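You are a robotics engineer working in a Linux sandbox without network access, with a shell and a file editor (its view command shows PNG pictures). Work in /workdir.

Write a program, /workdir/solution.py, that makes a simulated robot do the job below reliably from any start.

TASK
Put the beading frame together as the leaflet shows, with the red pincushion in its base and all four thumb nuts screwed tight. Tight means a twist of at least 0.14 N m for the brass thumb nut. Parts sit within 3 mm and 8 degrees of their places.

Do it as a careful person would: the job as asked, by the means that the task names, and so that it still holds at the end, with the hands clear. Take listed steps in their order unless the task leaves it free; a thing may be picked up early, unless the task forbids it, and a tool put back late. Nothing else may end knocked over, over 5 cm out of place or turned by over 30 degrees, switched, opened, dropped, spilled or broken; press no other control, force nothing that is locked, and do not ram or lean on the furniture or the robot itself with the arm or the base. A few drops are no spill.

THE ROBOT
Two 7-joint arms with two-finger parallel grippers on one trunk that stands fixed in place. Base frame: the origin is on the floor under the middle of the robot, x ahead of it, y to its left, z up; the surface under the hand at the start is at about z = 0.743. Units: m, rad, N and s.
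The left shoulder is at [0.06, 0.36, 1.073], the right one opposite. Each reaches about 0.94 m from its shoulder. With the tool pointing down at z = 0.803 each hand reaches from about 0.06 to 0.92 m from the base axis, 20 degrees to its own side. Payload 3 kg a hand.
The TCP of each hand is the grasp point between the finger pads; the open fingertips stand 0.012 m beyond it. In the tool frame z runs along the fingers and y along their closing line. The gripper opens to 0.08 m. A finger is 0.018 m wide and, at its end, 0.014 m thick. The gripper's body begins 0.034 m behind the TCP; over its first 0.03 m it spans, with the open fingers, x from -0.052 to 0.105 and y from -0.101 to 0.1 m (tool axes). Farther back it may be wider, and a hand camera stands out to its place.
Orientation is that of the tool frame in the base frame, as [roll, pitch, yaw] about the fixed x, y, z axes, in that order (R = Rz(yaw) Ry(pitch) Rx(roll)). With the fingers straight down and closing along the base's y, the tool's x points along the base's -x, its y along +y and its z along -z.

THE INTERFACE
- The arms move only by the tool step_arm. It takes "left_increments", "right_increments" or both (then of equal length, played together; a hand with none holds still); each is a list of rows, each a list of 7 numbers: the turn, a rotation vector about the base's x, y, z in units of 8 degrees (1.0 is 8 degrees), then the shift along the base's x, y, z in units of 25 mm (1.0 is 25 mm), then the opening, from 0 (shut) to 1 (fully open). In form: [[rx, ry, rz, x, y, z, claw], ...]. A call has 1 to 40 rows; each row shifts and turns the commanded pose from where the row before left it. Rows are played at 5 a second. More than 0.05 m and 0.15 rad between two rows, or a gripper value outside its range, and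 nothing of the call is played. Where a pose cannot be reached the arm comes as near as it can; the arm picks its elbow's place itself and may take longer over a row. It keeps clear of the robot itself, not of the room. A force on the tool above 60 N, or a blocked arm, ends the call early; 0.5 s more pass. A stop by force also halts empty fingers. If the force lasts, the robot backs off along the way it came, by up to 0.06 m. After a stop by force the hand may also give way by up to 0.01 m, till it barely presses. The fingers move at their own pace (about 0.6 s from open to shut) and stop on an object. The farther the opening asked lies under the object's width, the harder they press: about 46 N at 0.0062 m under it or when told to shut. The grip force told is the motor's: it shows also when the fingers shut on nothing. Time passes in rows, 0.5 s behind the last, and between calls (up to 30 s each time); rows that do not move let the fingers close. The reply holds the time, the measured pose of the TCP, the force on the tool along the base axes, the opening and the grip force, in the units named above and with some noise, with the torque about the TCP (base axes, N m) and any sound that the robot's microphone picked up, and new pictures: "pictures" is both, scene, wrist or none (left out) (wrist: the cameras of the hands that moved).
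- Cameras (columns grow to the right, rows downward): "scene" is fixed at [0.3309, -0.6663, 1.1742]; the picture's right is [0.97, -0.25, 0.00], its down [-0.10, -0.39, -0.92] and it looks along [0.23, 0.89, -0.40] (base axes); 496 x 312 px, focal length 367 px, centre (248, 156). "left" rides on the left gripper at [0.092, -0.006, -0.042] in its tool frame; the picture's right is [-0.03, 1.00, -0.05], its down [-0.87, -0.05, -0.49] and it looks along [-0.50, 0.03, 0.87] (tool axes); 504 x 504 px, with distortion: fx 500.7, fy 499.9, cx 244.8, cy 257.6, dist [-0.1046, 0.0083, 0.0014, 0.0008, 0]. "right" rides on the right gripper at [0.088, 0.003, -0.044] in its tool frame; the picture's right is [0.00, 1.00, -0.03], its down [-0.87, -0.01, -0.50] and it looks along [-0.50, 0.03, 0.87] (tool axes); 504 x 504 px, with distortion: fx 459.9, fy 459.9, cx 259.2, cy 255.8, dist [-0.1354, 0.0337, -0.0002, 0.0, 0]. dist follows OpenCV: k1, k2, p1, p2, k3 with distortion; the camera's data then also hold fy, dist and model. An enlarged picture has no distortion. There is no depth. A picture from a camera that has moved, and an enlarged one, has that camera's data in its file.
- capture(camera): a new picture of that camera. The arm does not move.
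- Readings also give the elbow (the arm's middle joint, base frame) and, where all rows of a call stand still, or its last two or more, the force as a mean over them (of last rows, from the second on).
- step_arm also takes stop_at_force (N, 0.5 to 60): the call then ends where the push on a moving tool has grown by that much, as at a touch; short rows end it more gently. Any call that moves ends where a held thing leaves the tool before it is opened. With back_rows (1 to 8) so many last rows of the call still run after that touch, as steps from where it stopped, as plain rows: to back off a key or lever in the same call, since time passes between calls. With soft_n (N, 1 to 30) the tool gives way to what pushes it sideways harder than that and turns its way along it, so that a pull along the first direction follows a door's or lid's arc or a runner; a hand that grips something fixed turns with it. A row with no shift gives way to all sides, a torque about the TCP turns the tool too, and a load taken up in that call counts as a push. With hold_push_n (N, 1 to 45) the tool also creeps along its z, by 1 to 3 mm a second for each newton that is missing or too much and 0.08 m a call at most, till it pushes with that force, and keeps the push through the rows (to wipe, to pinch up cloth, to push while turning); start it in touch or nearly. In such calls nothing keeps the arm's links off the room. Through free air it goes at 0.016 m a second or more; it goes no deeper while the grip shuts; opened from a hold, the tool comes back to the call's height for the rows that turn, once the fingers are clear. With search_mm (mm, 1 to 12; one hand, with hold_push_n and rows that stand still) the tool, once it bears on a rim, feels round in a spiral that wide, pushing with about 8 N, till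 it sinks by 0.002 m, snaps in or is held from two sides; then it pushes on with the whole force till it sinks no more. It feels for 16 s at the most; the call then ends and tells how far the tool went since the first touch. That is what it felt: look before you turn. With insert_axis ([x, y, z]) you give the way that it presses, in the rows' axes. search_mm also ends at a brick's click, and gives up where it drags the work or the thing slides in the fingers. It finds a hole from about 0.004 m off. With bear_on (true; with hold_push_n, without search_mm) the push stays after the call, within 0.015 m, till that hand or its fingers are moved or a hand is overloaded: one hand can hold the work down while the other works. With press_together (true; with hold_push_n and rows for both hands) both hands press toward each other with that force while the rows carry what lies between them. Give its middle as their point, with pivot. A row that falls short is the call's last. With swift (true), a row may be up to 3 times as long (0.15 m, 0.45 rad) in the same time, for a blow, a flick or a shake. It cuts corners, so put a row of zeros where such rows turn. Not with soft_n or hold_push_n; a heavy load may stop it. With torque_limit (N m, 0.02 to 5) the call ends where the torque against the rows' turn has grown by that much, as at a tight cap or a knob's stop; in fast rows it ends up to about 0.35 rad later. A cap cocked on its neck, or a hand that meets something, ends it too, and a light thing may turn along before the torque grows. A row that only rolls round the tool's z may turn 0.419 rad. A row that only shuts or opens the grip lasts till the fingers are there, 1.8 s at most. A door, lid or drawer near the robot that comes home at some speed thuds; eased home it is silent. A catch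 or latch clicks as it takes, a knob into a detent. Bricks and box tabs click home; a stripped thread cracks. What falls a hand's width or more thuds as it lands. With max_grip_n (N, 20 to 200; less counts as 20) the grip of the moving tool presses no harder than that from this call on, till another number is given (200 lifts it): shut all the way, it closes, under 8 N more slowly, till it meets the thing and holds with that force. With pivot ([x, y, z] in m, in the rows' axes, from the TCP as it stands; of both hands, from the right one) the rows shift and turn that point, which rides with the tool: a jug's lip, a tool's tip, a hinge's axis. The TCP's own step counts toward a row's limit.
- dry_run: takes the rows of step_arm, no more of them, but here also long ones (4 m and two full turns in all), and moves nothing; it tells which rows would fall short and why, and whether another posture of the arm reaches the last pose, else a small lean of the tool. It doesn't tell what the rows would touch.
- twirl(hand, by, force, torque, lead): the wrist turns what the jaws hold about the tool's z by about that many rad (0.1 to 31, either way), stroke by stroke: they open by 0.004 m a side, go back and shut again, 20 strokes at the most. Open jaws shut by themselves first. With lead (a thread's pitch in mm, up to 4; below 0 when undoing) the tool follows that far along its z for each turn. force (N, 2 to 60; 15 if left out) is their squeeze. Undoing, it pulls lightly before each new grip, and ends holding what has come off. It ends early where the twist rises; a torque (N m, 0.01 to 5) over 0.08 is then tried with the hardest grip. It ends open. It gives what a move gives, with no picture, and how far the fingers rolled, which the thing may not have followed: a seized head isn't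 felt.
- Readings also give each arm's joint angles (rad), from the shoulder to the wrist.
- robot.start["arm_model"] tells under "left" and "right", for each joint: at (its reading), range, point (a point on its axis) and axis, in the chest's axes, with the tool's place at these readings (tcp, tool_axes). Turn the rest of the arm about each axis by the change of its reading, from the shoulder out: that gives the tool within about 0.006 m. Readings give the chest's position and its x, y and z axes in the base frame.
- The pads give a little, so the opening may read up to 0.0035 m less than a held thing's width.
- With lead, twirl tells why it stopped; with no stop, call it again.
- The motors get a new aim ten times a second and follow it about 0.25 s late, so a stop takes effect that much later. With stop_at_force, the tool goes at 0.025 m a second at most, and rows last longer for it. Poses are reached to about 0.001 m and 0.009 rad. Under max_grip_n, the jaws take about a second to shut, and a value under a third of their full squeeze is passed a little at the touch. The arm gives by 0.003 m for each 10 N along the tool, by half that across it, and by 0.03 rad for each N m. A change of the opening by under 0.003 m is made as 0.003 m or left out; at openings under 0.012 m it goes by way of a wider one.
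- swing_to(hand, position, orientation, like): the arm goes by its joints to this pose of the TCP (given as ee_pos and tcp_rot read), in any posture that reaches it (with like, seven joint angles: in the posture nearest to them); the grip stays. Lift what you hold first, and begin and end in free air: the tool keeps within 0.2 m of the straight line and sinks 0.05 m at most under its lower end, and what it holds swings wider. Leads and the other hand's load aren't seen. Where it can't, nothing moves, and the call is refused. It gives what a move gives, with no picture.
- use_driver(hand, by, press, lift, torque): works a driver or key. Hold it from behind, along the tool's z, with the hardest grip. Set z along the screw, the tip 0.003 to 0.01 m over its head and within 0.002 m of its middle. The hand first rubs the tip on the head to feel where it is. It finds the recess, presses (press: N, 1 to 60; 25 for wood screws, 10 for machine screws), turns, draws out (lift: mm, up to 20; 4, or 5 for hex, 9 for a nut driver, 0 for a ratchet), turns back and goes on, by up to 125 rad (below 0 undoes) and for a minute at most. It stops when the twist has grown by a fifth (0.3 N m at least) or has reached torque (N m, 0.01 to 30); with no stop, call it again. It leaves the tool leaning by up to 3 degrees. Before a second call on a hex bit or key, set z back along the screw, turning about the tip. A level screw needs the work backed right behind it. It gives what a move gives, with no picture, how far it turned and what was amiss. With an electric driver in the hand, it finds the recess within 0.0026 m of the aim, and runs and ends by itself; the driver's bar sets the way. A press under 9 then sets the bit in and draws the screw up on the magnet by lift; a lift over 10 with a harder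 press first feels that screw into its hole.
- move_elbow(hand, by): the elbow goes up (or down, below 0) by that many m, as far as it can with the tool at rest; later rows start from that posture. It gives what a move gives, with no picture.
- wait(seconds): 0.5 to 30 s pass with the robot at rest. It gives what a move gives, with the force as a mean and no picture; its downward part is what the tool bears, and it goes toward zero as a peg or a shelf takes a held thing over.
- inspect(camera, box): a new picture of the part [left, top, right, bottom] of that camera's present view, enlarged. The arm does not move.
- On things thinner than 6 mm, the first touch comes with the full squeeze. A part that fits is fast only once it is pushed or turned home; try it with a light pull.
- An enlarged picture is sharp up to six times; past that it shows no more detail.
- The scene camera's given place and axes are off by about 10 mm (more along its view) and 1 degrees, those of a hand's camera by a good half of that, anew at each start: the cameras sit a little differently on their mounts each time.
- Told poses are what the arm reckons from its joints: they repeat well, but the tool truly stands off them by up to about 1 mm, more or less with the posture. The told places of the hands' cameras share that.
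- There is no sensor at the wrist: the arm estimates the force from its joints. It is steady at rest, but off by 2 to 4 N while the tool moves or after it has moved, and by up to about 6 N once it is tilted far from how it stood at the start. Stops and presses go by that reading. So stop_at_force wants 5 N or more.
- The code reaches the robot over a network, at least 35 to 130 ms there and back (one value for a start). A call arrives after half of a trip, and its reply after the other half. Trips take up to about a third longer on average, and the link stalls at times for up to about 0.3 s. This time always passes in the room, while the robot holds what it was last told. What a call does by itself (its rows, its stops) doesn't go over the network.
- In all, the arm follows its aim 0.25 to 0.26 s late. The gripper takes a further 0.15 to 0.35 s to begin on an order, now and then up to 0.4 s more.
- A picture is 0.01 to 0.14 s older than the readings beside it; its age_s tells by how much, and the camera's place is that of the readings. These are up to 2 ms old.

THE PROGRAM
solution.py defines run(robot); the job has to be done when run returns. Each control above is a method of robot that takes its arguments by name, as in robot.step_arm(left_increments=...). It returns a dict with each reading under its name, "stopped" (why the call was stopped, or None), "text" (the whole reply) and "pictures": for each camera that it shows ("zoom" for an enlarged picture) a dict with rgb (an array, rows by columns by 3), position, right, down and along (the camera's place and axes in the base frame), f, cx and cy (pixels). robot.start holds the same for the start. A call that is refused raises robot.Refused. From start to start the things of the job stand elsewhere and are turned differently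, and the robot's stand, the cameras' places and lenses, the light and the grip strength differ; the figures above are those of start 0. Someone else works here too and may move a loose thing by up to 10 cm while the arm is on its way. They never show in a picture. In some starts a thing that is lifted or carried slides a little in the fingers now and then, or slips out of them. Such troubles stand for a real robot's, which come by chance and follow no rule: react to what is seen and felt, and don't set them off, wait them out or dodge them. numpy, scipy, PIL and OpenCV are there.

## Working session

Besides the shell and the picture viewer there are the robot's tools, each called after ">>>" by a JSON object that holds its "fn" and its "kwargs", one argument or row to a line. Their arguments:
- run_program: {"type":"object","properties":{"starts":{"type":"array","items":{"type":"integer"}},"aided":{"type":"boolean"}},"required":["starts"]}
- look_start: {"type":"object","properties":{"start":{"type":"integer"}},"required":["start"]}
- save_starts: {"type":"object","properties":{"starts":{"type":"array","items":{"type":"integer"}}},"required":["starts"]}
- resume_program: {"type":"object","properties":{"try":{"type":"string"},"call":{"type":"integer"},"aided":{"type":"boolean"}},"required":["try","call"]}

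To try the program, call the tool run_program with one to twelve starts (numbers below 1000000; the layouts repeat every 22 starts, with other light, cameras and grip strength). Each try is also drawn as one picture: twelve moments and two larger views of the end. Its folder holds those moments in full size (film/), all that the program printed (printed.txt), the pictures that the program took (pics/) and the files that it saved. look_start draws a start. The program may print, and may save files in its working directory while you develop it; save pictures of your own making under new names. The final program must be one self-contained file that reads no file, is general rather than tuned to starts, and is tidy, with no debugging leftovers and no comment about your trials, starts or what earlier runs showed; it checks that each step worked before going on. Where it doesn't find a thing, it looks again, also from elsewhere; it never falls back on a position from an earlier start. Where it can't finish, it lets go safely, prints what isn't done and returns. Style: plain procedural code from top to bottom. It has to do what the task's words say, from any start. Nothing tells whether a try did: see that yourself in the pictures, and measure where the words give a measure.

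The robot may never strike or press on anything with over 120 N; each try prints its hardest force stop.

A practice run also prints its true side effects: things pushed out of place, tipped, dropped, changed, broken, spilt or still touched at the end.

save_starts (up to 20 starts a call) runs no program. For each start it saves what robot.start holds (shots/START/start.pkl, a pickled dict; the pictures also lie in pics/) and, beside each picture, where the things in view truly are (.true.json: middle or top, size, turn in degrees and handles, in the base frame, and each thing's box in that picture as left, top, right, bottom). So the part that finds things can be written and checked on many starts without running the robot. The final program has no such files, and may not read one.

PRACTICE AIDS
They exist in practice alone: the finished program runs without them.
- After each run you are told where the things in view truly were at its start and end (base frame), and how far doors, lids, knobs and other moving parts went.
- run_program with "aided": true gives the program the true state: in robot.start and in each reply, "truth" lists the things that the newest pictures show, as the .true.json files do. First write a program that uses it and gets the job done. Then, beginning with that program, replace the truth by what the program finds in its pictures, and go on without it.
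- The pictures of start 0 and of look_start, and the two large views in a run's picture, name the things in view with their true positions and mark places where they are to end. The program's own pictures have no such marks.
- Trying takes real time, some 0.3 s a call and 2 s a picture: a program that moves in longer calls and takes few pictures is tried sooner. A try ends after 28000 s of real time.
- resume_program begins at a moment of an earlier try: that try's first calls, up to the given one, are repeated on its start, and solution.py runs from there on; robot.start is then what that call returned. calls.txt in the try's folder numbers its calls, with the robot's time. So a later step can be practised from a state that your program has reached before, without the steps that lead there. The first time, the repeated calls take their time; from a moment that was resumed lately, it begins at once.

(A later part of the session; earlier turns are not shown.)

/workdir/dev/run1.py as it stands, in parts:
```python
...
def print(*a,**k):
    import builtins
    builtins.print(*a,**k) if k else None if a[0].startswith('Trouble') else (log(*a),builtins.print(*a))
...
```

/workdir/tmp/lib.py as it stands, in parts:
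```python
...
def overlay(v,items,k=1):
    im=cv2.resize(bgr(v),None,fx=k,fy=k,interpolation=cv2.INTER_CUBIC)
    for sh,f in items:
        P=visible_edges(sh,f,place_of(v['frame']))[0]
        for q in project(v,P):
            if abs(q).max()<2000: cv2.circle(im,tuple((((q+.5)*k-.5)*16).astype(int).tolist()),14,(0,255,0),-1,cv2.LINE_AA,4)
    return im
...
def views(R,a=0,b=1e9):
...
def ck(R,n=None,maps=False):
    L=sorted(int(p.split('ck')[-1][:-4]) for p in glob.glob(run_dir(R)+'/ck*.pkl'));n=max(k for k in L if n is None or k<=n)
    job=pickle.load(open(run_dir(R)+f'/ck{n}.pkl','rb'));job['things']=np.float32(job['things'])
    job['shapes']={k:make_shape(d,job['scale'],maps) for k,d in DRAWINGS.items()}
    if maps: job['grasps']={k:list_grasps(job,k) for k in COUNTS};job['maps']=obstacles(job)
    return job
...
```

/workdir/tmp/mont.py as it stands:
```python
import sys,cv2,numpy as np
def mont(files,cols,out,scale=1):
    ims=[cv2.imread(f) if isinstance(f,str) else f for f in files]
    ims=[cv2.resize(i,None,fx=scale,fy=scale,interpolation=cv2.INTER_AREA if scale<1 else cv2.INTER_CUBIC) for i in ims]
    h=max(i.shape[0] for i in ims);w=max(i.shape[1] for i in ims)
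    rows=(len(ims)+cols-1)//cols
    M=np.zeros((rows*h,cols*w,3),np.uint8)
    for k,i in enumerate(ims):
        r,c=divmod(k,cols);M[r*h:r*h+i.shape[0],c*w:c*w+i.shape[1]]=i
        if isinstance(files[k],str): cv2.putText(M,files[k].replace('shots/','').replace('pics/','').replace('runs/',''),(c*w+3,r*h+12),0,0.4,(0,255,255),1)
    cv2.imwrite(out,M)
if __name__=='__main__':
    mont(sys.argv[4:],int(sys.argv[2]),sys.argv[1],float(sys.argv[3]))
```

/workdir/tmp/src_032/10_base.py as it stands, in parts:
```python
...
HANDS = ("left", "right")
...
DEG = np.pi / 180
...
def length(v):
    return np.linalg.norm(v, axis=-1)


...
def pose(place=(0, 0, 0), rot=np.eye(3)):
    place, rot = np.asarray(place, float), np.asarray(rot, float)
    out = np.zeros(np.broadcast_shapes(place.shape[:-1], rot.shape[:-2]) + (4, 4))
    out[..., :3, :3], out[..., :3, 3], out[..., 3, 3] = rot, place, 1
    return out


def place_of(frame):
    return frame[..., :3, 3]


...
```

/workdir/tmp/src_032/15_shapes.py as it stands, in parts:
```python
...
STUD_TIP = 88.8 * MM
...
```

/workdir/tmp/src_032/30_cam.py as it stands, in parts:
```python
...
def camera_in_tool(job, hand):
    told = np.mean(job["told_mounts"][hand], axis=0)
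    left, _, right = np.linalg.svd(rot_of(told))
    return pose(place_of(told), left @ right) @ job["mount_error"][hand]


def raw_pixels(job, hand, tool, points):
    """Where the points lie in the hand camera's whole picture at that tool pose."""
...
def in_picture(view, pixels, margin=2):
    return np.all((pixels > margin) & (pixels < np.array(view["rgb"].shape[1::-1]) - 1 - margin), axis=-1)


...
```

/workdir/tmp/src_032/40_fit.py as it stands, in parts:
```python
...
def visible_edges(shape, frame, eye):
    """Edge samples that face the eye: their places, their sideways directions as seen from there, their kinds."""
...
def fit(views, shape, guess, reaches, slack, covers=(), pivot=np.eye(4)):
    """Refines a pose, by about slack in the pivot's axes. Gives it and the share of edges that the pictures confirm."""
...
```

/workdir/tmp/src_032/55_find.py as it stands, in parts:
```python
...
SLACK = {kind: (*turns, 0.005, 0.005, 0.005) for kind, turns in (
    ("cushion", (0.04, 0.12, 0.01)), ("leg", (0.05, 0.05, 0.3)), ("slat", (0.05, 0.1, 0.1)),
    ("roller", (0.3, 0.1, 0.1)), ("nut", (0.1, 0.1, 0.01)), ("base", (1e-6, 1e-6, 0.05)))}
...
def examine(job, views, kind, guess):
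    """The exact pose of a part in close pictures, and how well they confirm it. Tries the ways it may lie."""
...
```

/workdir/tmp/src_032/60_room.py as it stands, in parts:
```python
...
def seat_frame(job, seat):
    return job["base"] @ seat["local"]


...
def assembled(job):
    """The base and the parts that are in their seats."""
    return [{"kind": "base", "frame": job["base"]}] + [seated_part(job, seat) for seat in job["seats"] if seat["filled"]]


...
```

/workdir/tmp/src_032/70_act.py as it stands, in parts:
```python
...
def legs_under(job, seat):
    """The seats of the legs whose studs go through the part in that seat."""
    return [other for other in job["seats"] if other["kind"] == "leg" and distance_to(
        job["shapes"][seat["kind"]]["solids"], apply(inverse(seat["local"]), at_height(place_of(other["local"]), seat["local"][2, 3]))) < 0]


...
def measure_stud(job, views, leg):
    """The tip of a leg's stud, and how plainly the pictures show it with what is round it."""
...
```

View /workdir/tmp/a.png

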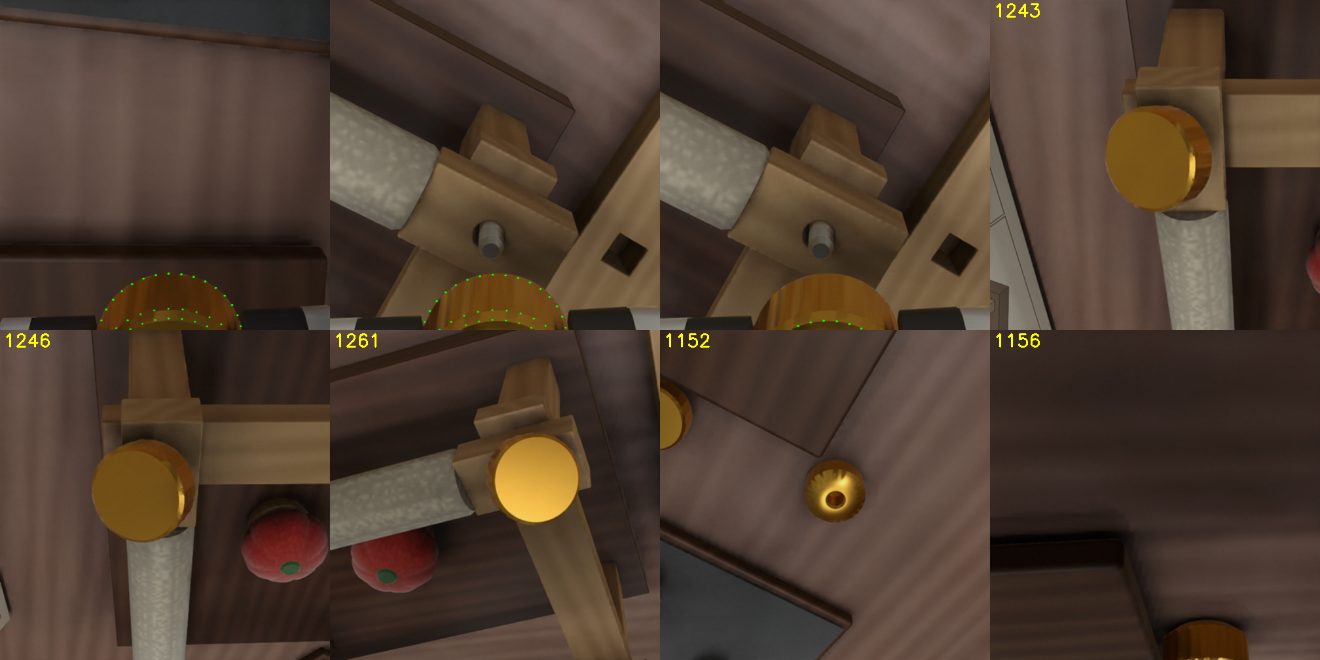

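```bash
cd /workdir/tmp; cat > q13.py <<'E'
from lib import *
V=views('033_start129',1238,1270);I=[]
for n,ns in((1239,(1243,1246)),(1258,(1261,1264))):
    job=ck('033_start129',n);seat=[s for s in job['seats'] if s['filled'] and not s['done']][0];W=[V[k] for k in ns]
    leg=seat_frame(job,legs_under(job,seat)[0]);tip,score=measure_stud(job,W,leg);print(place_of(leg),tip,score)
    seated=tip+(seat["local"][2,3]-STUD_TIP*job["scale"])*Z
    for gap in(0,.003,.006):
        f,s=fit(W,job['shapes']['nut'],pose(seated+gap*Z),(3,2,1.5,1,1),SLACK['nut']);print('  ',(place_of(f)-seated)*1e3,s)
    g,s=examine(job,W,'nut',pose(seated+.004*Z));print(place_of(g),s,g[2,2])
    R=[p['frame'] for p in assembled(job) if p['kind']=='roller']
    I+=[cv2.resize(overlay(v,[(job['shapes']['nut'],f)]+[(job['shapes']['roller'],r) for r in R]),(350,350)) for v in W]
cv2.imwrite('a.png',np.hstack(I))
E
python3 q13.py
```

```text
[ 0.814 -0.081  0.774] [ 0.814 -0.083  0.86 ] 0.3732281091900671
   [ 1.519  2.283 -3.423] 0.1701054079453668
   [ 1.544  2.332 -3.072] 0.1671086521875834
   [ 0.759 -1.38   3.65 ] 0.14444230173883726
[ 0.818 -0.089  0.865] 0.6302896353210521 0.8406270445682761
[ 0.813 -0.081  0.774] [ 0.814 -0.083  0.861] 0.42399875643419443
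   [ 4.615 -6.211  3.313] 0.4769625381769835
   [ 0.861 -1.084  3.7  ] 0.060485379493487534
   [ 0.194 -1.862  5.871] 0.04388387002962529
[ 0.818 -0.088  0.865] 0.649265227687421 0.8314675752256114
```

View /workdir/tmp/a.png

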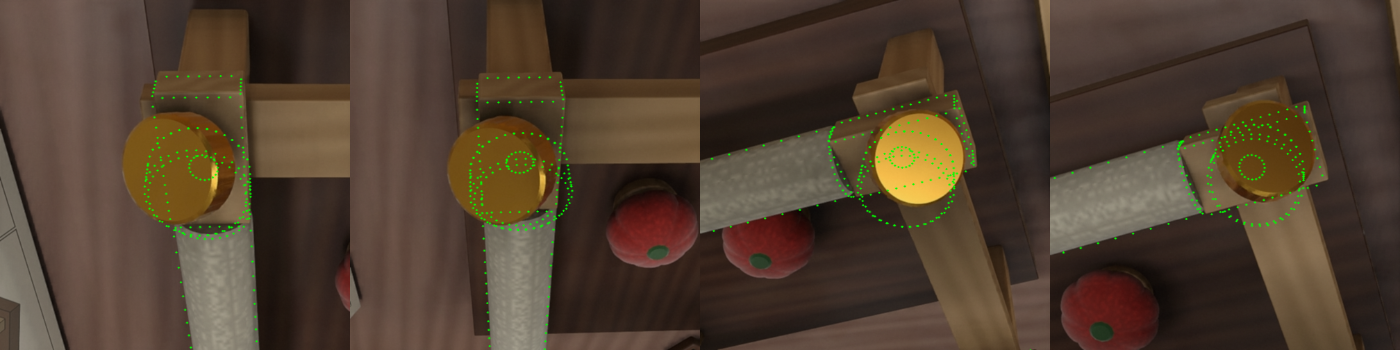

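```bash
cd /workdir/tmp; cat > q14.py <<'E'
from lib import *
for R in('033_start110','033_start129','033_start113'):
    job=ck(R,300,True)
    for kind in('slat','roller','leg'):
      G,W,D=job['grasps'][kind]
      for h in HANDS[:1] if R[-2:]!='29' else HANDS[1:]:
        out={}
        for g in G:
            if abs(g[1,1]-1)>1e-6: continue
            P=visible_edges(job['shapes'][kind],np.eye(4),place_of(g@camera_in_tool(job,h)))[0];n=in_picture(job['lens'][h],raw_pixels(job,h,g,P)).sum()
            c=place_of(g)+.003*g[:3,2]
            if kind=='leg' and length(c-.048*job['scale']*Z)<1e-5 or abs(c[2])<1e-5: out.setdefault(round(c[0]*1e3),[]).append('%d:%d'%(np.round(np.arctan2(g[0,2],-g[2,2])/DEG),n))
        for k in list(out)[::2]: print(R[-3:],h[0],round(job['lens'][h]['f']),kind,k,' '.join(out[k]))
E
python3 q14.py
```

```text
110 l 468 slat -34 38:32 30:10 22:17 15:52 7:55 0:57 -7:57 -15:58 -22:58
110 l 468 slat 0 38:39 30:2 22:25 15:64 7:67 0:67 -7:69 -15:51 -22:51
110 l 468 slat 34 7:48 0:41 -7:38 -15:40 -22:44 -30:52 -38:54
110 l 468 roller -48 38:72 30:20 22:16 15:69 7:83 0:92 -7:95 -15:95
110 l 468 roller 0 7:80 0:80 -7:79 -15:80
110 l 468 roller 48 7:32 0:32 -7:33 -15:33 -22:34
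110 l 468 leg 0 120:16 112:29 105:48 98:63 90:68 82:72 75:74 68:77 60:64 52:50 45:52 38:52 30:52 -30:62 -38:62 -45:55 -52:33 -60:23 -68:60 -75:65 -82:69 -90:71 -98:72 -105:77 -112:77 -120:77
129 r 490 slat -35 38:5 30:0 22:10 15:18 7:29 0:47 -7:53 -15:54 -22:54
129 r 490 slat 0 22:7 15:48 7:59 0:52 -7:46 -15:47 -22:48
129 r 490 slat 35 15:8 7:16 0:18 -7:18 -15:21 -22:22 -30:25 -38:34
129 r 490 roller -51 38:34 30:8 22:12 15:30 7:62 0:68 -7:80 -15:87
129 r 490 roller 0 15:29 7:38 0:42 -7:36 -15:37
129 r 490 roller 51 7:17 0:20 -7:22 -15:24 -22:25
129 r 490 leg 0 120:6 112:17 105:35 98:49 90:57 82:63 75:67 68:54 60:43 52:44 45:45 38:45 30:45 -30:44 -38:42 -45:38 -52:6 -60:6 -68:6 -75:35 -82:48 -90:53 -98:53 -105:56 -112:55 -120:60
113 l 411 slat -35 38:60 30:26 22:26 15:76 7:78 0:71 -7:67 -15:66 -22:65
113 l 411 slat 0 7:88 0:81 -7:61 -15:59 -22:58
113 l 411 slat 35 7:67 0:56 -7:37 -15:31 -22:32 -30:32 -38:34
113 l 411 roller -51 38:123 30:61 22:69 15:140 7:121 0:113 -7:109 -15:107
113 l 411 roller 0 7:74 0:67 -7:62 -15:50
113 l 411 roller 51 0:48 -7:39 -15:35 -22:36
113 l 411 leg 0 120:27 112:38 105:80 98:96 90:102 82:98 75:98 68:81 60:71 52:66 45:68 38:67 30:67 -30:87 -38:90 -45:94 -52:77 -60:74 -68:76 -75:86 -82:109 -90:101 -98:95 -105:92 -112:91 -120:90
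```

```bash
cd /workdir && wc -l src/*.py && cat src/10_base.py src/15_shapes.py src/20_arm.py
```

```text
   100 src/10_base.py
   107 src/15_shapes.py
   185 src/20_arm.py
   147 src/30_cam.py
   204 src/40_fit.py
    83 src/50_relief.py
   250 src/55_find.py
   221 src/60_room.py
   210 src/65_plan.py
   357 src/70_act.py
   128 src/80_nuts.py
    86 src/90_main.py
  2078 total
"""Assembles the beading frame: pincushion, four legs, two slats, two rollers, four thumb nuts."""
import contextlib
import itertools

import cv2
import numpy as np
from scipy import ndimage
from scipy.fft import fft2, ifft2
from scipy.optimize import least_squares, linear_sum_assignment
from scipy.spatial.transform import Rotation

HANDS = ("left", "right")
OTHER = {"left": "right", "right": "left"}
SIDE = {"left": 1.0, "right": -1.0}
X, Y, Z = np.eye(3)
DOWN = np.diag([-1.0, 1.0, -1.0])
MM = 0.001
DEG = np.pi / 180
NOMINAL_TABLE = 0.743


# ---------------------------------------------------------------- poses (4 x 4 matrices)

def unit(v):
    return v / np.maximum(np.linalg.norm(v, axis=-1, keepdims=True), 1e-12)


def length(v):
    return np.linalg.norm(v, axis=-1)


def dot(a, b):
    return (a * b).sum(-1)


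def wrap(angle, period=2 * np.pi):
    return (angle + period / 2) % period - period / 2


def turn(vector):
    return Rotation.from_rotvec(vector).as_matrix()


def turn_vector(rot):
    return Rotation.from_matrix(rot).as_rotvec()


def turn_between(a, b):
    axis = np.cross(a, b)
    return unit(axis) * np.arctan2(length(axis), dot(a, b))


def pose(place=(0, 0, 0), rot=np.eye(3)):
    place, rot = np.asarray(place, float), np.asarray(rot, float)
    out = np.zeros(np.broadcast_shapes(place.shape[:-1], rot.shape[:-2]) + (4, 4))
    out[..., :3, :3], out[..., :3, 3], out[..., 3, 3] = rot, place, 1
    return out


def place_of(frame):
    return frame[..., :3, 3]


def rot_of(frame):
    return frame[..., :3, :3]


def inverse(frame):
    return np.linalg.inv(frame)


def shifted(frame, by):
    return pose(place_of(frame) + by, rot_of(frame))


def nudged(frame, change):
    """The frame after a small turn and shift in its own axes."""
    return frame @ pose(change[..., 3:6], turn(change[..., :3]))


def spun(frame, centre, angles):
    """The frame's poses after turns by those angles, clockwise from above, round the centre."""
    return pose(centre, turn(-np.reshape(angles, (-1, 1)) * Z)) @ pose(-centre) @ frame


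def rotate(frame, vectors):
    return vectors @ np.swapaxes(rot_of(frame), -1, -2)


def apply(frame, points):
    points = np.asarray(points, float)
    if points.ndim == 1:
        return rot_of(frame) @ points + place_of(frame)
    return rotate(frame, points) + place_of(frame)[..., None, :]


def grid(*axes):
    return np.stack(np.meshgrid(*axes, indexing="ij"), -1).reshape(-1, len(axes))


# ---------------------------------------------------------------- shapes of the parts

# Millimetres at scale 1. Solids are (form, middle, half sizes). A "rod" runs along x; a "post" runs
# along z and has its lower and upper radius for half sizes.
# Holes are (form, middle of the rim, half width, side that it opens to).
DRAWINGS = {
    "base": {"solids": [("box", (0, 0, -13), (120, 90, 13))],
             "holes": [("box", (0, 0, 0), 5.7, 1)] + [("box", (x, y, 0), 6.6, 1) for x in (-95, 95) for y in (-65, 65)]},
    "leg": {"solids": [("box", (0, 0, 30), (10, 10, 30)), ("box", (0, 0, -6.8), (6, 6, 8.8)),
                       ("post", (0, 0, 73.8), (3, 3, 13.8)), ("post", (0, 0, 88.2), (3, 1.9, 0.6))],
            "holes": []},
    "slat": {"solids": [("box", (0, 0, 0), (83, 12.1, 5))],
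             "holes": [("post", (x, 0, 5 * side), 3.8, side) for x in (-65, 65) for side in (-1, 1)]},
    "roller": {"solids": [("rod", (0, 0, 0), (75.4, 11.5, 11.5))] + [("box", (x, 0, 0), (20, 11.1, 6)) for x in (-95, 95)],
               "holes": [("post", (x, 0, 6 * side), 3.8, side) for x in (-95, 95) for side in (-1, 1)]},
    "nut": {"solids": [("post", (0, 0, 1.25), (13, 13, 4.75)), ("post", (0, 0, 6.5), (13, 12.05, 0.5)),
                       ("post", (0, 0, -5.25), (9, 13, 1.75))],
            "holes": [("post", (0, 0, -7), 4.1, -1)]},
    "cushion": {"solids": [("ball", (0, 0, 19.2), (21.7, 21.7, 14.3)), ("post", (0, 0, 4), (15, 16.3, 4)),
                           ("post", (0, 0, -7.5), (5, 5, 7.5)), ("post", (0, 0, 33.3), (5.1, 5.1, 0.3))],
                "holes": []},
}
CORNER, OUTLINE, RIM, ROUNDED = 0, 1, 2, 3
ROUNDING = 0.95 * MM
STUD_TIP = 88.8 * MM


def ring(count, phase=0.0):
    angles = (np.arange(count) + phase) * 2 * np.pi / count
    return np.c_[np.cos(angles), np.sin(angles), np.zeros(count)]


def spread(half):
    count = int(np.clip(half / 1.5, min(5, half + 0.5), 24))
    return ((np.arange(count) + 1) / (count + 1) * 2 - 1)[:, None] * half


def solid_edges(form, half):
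    """Samples of a solid's edges: point, direction, the normals of both faces, and the kind of edge."""
    if form == "box":
        for axis, one, two in itertools.product(range(3), (-1, 1), (-1, 1)):
            along, first, second = np.roll(np.eye(3), -axis, axis=0) * [[1], [one], [two]]
            yield (first + second) * half + spread(half[axis]) * along, along, first, second, ROUNDED
    elif form == "post":
        lower, upper, height = half
        out, slope = ring(int(np.clip(upper * 3, 16, 36))), Z * (lower - upper) / (2 * height)
        yield out * upper + Z * height, np.cross(Z, out), out if height > 1 else Z, Z, CORNER
        if height > 1:
            yield out * lower - Z * height, np.cross(Z, out), unit(out + slope), -Z, CORNER
            for level in spread(height):
                yield (ring(32) * np.interp(level, [-height, height], [lower, upper]) + level * Z, Z,
                       ring(32, -0.5) + slope, ring(32, 0.5) + slope, OUTLINE)
    elif form == "rod":
        for *vectors, kind in solid_edges("post", np.roll(half, -1)):
            yield *(np.roll(v, 1, axis=-1) for v in vectors), kind
    else:
        def globe(latitude, phase=0.0):
            return ring(24, phase) * np.cos(latitude * DEG) + Z * np.sin(latitude * DEG)
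        for level in range(-75, 76, 15):
            for first, second in ((globe(level, -0.5), globe(level, 0.5)), (globe(level - 7.5), globe(level + 7.5))):
                yield globe(level) * half, np.zeros(3), unit(first / half), unit(second / half), OUTLINE


def hole_edges(form, half, side):
    if form == "box":
        for out in ring(4):
            yield out * half + spread(half) * np.cross(Z, out), np.cross(side * Z, out), side * Z, side * Z, RIM
    else:
        yield ring(20) * half, np.cross(side * Z, ring(20)), side * Z, side * Z, RIM


def skin_points(solids):
    """Points close together on the surface of the solids."""
    points = np.vstack([middle + grid(*(np.linspace(-size, size, int(size / 0.0007) + 2) for size in half)) for _, middle, half in solids])
    return points[abs(distance_to(solids, points) + 0.0006) < 0.0007]


def make_shape(drawing, scale, skin=False):
    samples = []
    for form, middle, half in drawing["solids"]:
        samples += [(middle, *edge) for edge in solid_edges(form, np.array(half, float))]
    for form, middle, half, side in drawing["holes"]:
        samples += [(middle, *edge) for edge in hole_edges(form, half, side)]
    rows = np.vstack([np.hstack(np.broadcast_arrays((point + middle) * scale * MM, *rest)) for middle, point, *rest in samples])
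    solids = [(form, np.array(middle) * scale * MM, np.array(half) * scale * MM) for form, middle, half in drawing["solids"]]
    return {"solids": solids, "skin": skin_points(solids) if skin else None, "points": rows[:, :3],
            "directions": rows[:, 3:6], "normals": (rows[:, 6:9], rows[:, 9:12]), "kinds": rows[:, 12]}


def distance_to(solids, points):
    """Signed distance of points, given in the solids' own frame, from the nearest of the solids."""
    nearest = np.full(points.shape[:-1], np.inf)
    for form, middle, half in solids:
        x, y, z = np.moveaxis(abs(points - middle), -1, 0)
        if form == "box":
            gaps = [x - half[0], y - half[1], z - half[2]]
        elif form == "post":
            gaps = [np.hypot(x, y) - np.interp(points[..., 2] - middle[2], [-half[2], half[2]], half[:2]), z - half[2]]
        elif form == "rod":
            gaps = [x - half[0], np.hypot(y, z) - half[2]]
        else:
            gaps = [length(points - middle) * (1 - 1 / (length((points - middle) / half) + 1e-9))]
        outside = np.sqrt(sum(np.maximum(gap, 0) ** 2 for gap in gaps))
        nearest = np.minimum(nearest, outside + np.minimum(np.max(gaps, axis=0), 0))
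    return nearest


# ---------------------------------------------------------------- the arms

UPPER_ARM, FOREARM, FOREARM_BEND = 0.3266, 0.3928, 0.2116
WRIST_OFFSET, TOOL_LENGTH = 0.088, 0.207
LONGEST_SPAN, EASY_SPAN = 0.716, 0.71
ROLL_RANGE = (-3.55, 1.98)
FULL_OPENING = 0.08


def shoulder(hand):
    return np.array([0.06, 0.36 * SIDE[hand], 1.073])


def arm_shape(hand, tip, along):
    """Elbow, wrist, forearm direction and wrist offset direction of an arm that keeps its elbow up."""
    flange = tip - TOOL_LENGTH * along
    forearm = unit((flange - shoulder(hand)) * [1, 1, 0]) - 0.35 * Z
    for _ in range(5):
        outward = unit(forearm - dot(forearm, along)[..., None] * along)
        wrist = flange - WRIST_OFFSET * outward
        line = unit(wrist - shoulder(hand))
        span = np.clip(length(wrist - shoulder(hand)), 0.1, UPPER_ARM + FOREARM - 1e-6)[..., None]
        part = (span ** 2 + UPPER_ARM ** 2 - FOREARM ** 2) / (2 * span)
        elbow = shoulder(hand) + part * line + np.sqrt(UPPER_ARM ** 2 - part ** 2) * unit(Z - line * line[..., 2:])
        link = unit(wrist - elbow)
        forearm = np.cos(FOREARM_BEND) * link - np.sin(FOREARM_BEND) * unit(Z - link * link[..., 2:])
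    return elbow, wrist, forearm, outward


def wrist_roll(hand, tool):
    """The angle of the last joint at that tool pose."""
    along, back = tool[..., :3, 2], -tool[..., :3, 0]
    outward = arm_shape(hand, place_of(tool), along)[3]
    angle = SIDE[hand] * np.arctan2(dot(np.cross(back, outward), along), dot(back, outward))
    return wrap(angle - np.mean(ROLL_RANGE)) + np.mean(ROLL_RANGE)


def rolled(hand, tip, along, roll):
    """The tool pose with that tip, direction and angle of the last joint."""
    outward = arm_shape(hand, tip, along)[3]
    across = SIDE[hand] * np.sin(roll) * np.cross(along, outward) - np.cos(roll) * outward
    return pose(tip, np.stack([across, np.cross(along, across), along], -1))


def strain(hand, tool):
    """0 where the arm reaches the tool pose with ease, 1 or more where it does not reach it."""
    along = tool[..., :3, 2]
    _, wrist, forearm, _ = arm_shape(hand, place_of(tool), along)
    span = length(wrist - shoulder(hand))
    radius = length((wrist - shoulder(hand))[..., :2])
    bend = np.arccos(np.clip(dot(forearm, along), -1, 1))
    roll = abs(wrist_roll(hand, tool) - np.mean(ROLL_RANGE)) - np.ptp(ROLL_RANGE) / 2
    twist = np.arccos(np.clip(dot(unit(np.cross(forearm, along)), unit(np.cross(Z, forearm))), -1, 1))
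    return np.max([1 + (span - LONGEST_SPAN) / 0.056, (0.30 - radius) / 0.08, (0.55 - bend) / 0.25,
                   (twist - 0.9) / 0.6, 1 + roll / 0.3, 0 * span], axis=0)


def tool_path(hand, start, end):
    """Tool poses along the straight line, turning the way that keeps the last joint in its range."""
    rolls = wrist_roll(hand, start), wrist_roll(hand, end)
    shift = place_of(end) - place_of(start)
    twist = turn_vector(rot_of(end) @ rot_of(start).T)
    steps = int(max(length(shift) / 0.035, length(twist) / 0.11, abs(rolls[1] - rolls[0]) / 0.11)) + 1
    share = np.linspace(0, 1, steps + 1)[1:, None]
    tips = place_of(start) + share * shift
    if abs(rolls[1] - rolls[0]) < 1.0:
        return pose(tips, turn(share * twist) @ rot_of(start))
    along = turn(share * turn_between(start[:3, 2], end[:3, 2])) @ start[:3, 2]
    return rolled(hand, tips, along, rolls[0] + share * (rolls[1] - rolls[0]))


def joint_axes(job, hand):
    """Direction and a point of each joint's axis as the arm stands now."""
    model, chain, axes = job["now"]["arm_model"][hand], pose(job["now"]["chest position"]), []
    for axis, point, change in zip(unit(np.array(model["axis"])), np.array(model["point"]),
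                                   np.subtract(job["now"][hand + "_joint angles"], model["at"])):
        axes.append((rotate(chain, axis), apply(chain, point)))
        chain = chain @ pose(point, turn(axis * change)) @ pose(-point)
    return axes


def call(job, control, **arguments):
    reply = getattr(job["robot"], control)(**arguments)
    job["now"].update(reply)
    job["at_rest"] = control in ("wait", "inspect")
    return reply


def tool_pose(job, hand):
    now = job["now"]
    return pose(now[hand + "_ee_pos"], Rotation.from_euler("xyz", now[hand + "_tcp_rot"]).as_matrix())


def holding(job, hand):
    return job["held"] if job["held"] and job["held"]["hand"] == hand else None


def apart(one, two):
    return length(place_of(one) - place_of(two)) > 0.006 or length(turn_vector(rot_of(one) @ rot_of(two).T)) > 0.06


def follow(job, hand, path, exact=True, **options):
    """Plays the tool poses as rows. Tells whether a stop that the options ask for ended the move."""
    rows, last = [], job["aim"][hand]
    for tool in path:
        twist, shift = turn_vector(rot_of(tool) @ rot_of(last).T), place_of(tool) - place_of(last)
        only_rolls = length(shift) + length(np.cross(twist, tool[:3, 2])) < 1e-9
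        parts = int(max(length(twist) / (0.4 if only_rolls else 0.14), length(shift) / 0.045)) + 1
        rows += [[*(twist / (8 * DEG) / parts), *(shift / 0.025 / parts), job["opening"][hand] / FULL_OPENING]] * parts
        last = tool
    for first in range(0, len(rows), 40):
        stopped = call(job, "step_arm", **{hand + "_increments": np.round(rows[first:first + 40], 7).tolist()}, **options)["stopped"]
        if stopped:
            break
    reached = tool_pose(job, hand)
    job["aim"][hand] = reached if stopped or apart(reached, last) or "hold_push_n" in options else last
    if (held := holding(job, hand)) and (job["now"][hand + "_grip_width"] < 0.5 * held["width"] or "left the tool" in str(stopped)):
        job.update(held=None, last_seen=place_of(reached), searches=0)
        job["opening"][hand] = FULL_OPENING
        raise RuntimeError(f"the {held['kind']} left the fingers")
    if (stopped or exact and apart(reached, last)) and not options.keys() & {"stop_at_force", "torque_limit", "hold_push_n"}:
        raise RuntimeError(f"the {hand} hand did not get there: {stopped or 'out of reach'}")
    return bool(stopped)


def move(job, hand, tool, **options):
    return follow(job, hand, tool_path(hand, job["aim"][hand], tool), **options)


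def lift_elbow(job, hand):
    """Brings the elbow back up if it has swung out, since reach and clearance are planned with it up."""
    tool = job["aim"][hand]
    if job["now"][hand + "_elbow"][2] < arm_shape(hand, place_of(tool), tool[:3, 2])[0][2] - 0.022:
        call(job, "move_elbow", hand=hand, by=0.4)
        job["aim"][hand] = tool_pose(job, hand)


def centre_elbow(job, hand):
    """Brings the elbow exactly over the line from shoulder to wrist. The hand has to be in free air."""
    lift_elbow(job, hand)
    tool, angles = job["aim"][hand], job["now"][hand + "_joint angles"]
    x, y, _ = arm_shape(hand, place_of(tool), tool[:3, 2])[1] - shoulder(hand)
    if abs(angles[2]) > 0.18:
        with contextlib.suppress(job["robot"].Refused):
            call(job, "swing_to", hand=hand, position=place_of(tool).tolist(),
                 orientation=Rotation.from_matrix(rot_of(tool)).as_euler("xyz").tolist(),
                 like=[float(-SIDE[hand] * np.arctan2(y, x)), angles[1], 0.0, *angles[3:]])


def wall_gap(job, points):
    foot, normal = job["wall"]
    return (foot - points) @ normal


def cruise(job, hand, path):
    """Follows a path through free air. Where the arm has little room it goes bit by bit, so that the elbow cannot drift out."""
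    tight = wall_gap(job, arm_shape(hand, place_of(path), path[:, :3, 2])[0]).min() < 0.3
    tight |= "maps" in job and room_under(arm_points(hand, path)[:, 5:], job["maps"]["arm"]).min() < 0.07
    for piece in np.array_split(path, 1 + tight * (len(path) // 7)):
        if tight:
            centre_elbow(job, hand)
        follow(job, hand, piece, exact=False)
    (centre_elbow if tight else lift_elbow)(job, hand)


def cruise_to(job, hand, tool):
    cruise(job, hand, tool_path(hand, job["aim"][hand], tool))


def settle(job, hand, tool, tolerance=0.3 * MM, **options):
    """Moves to the pose and takes out the sideways error that friction in the joints leaves."""
    for _ in range(6):
        if move(job, hand, tool, **options):
            return True
        reached = tool_pose(job, hand)
        shift, twist = place_of(reached) - place_of(tool), turn_vector(rot_of(reached) @ rot_of(tool).T)
        if length(shift[:2]) < tolerance and abs(twist[2]) < tolerance / 0.08:
            break
        job["aim"][hand] = pose(place_of(tool) + 0.6 * shift, turn(0.5 * twist) @ rot_of(tool))
    return False


def set_opening(job, hand, opening, **options):
    job["opening"][hand] = min(opening, FULL_OPENING)
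    follow(job, hand, [job["aim"][hand]], **options)
```

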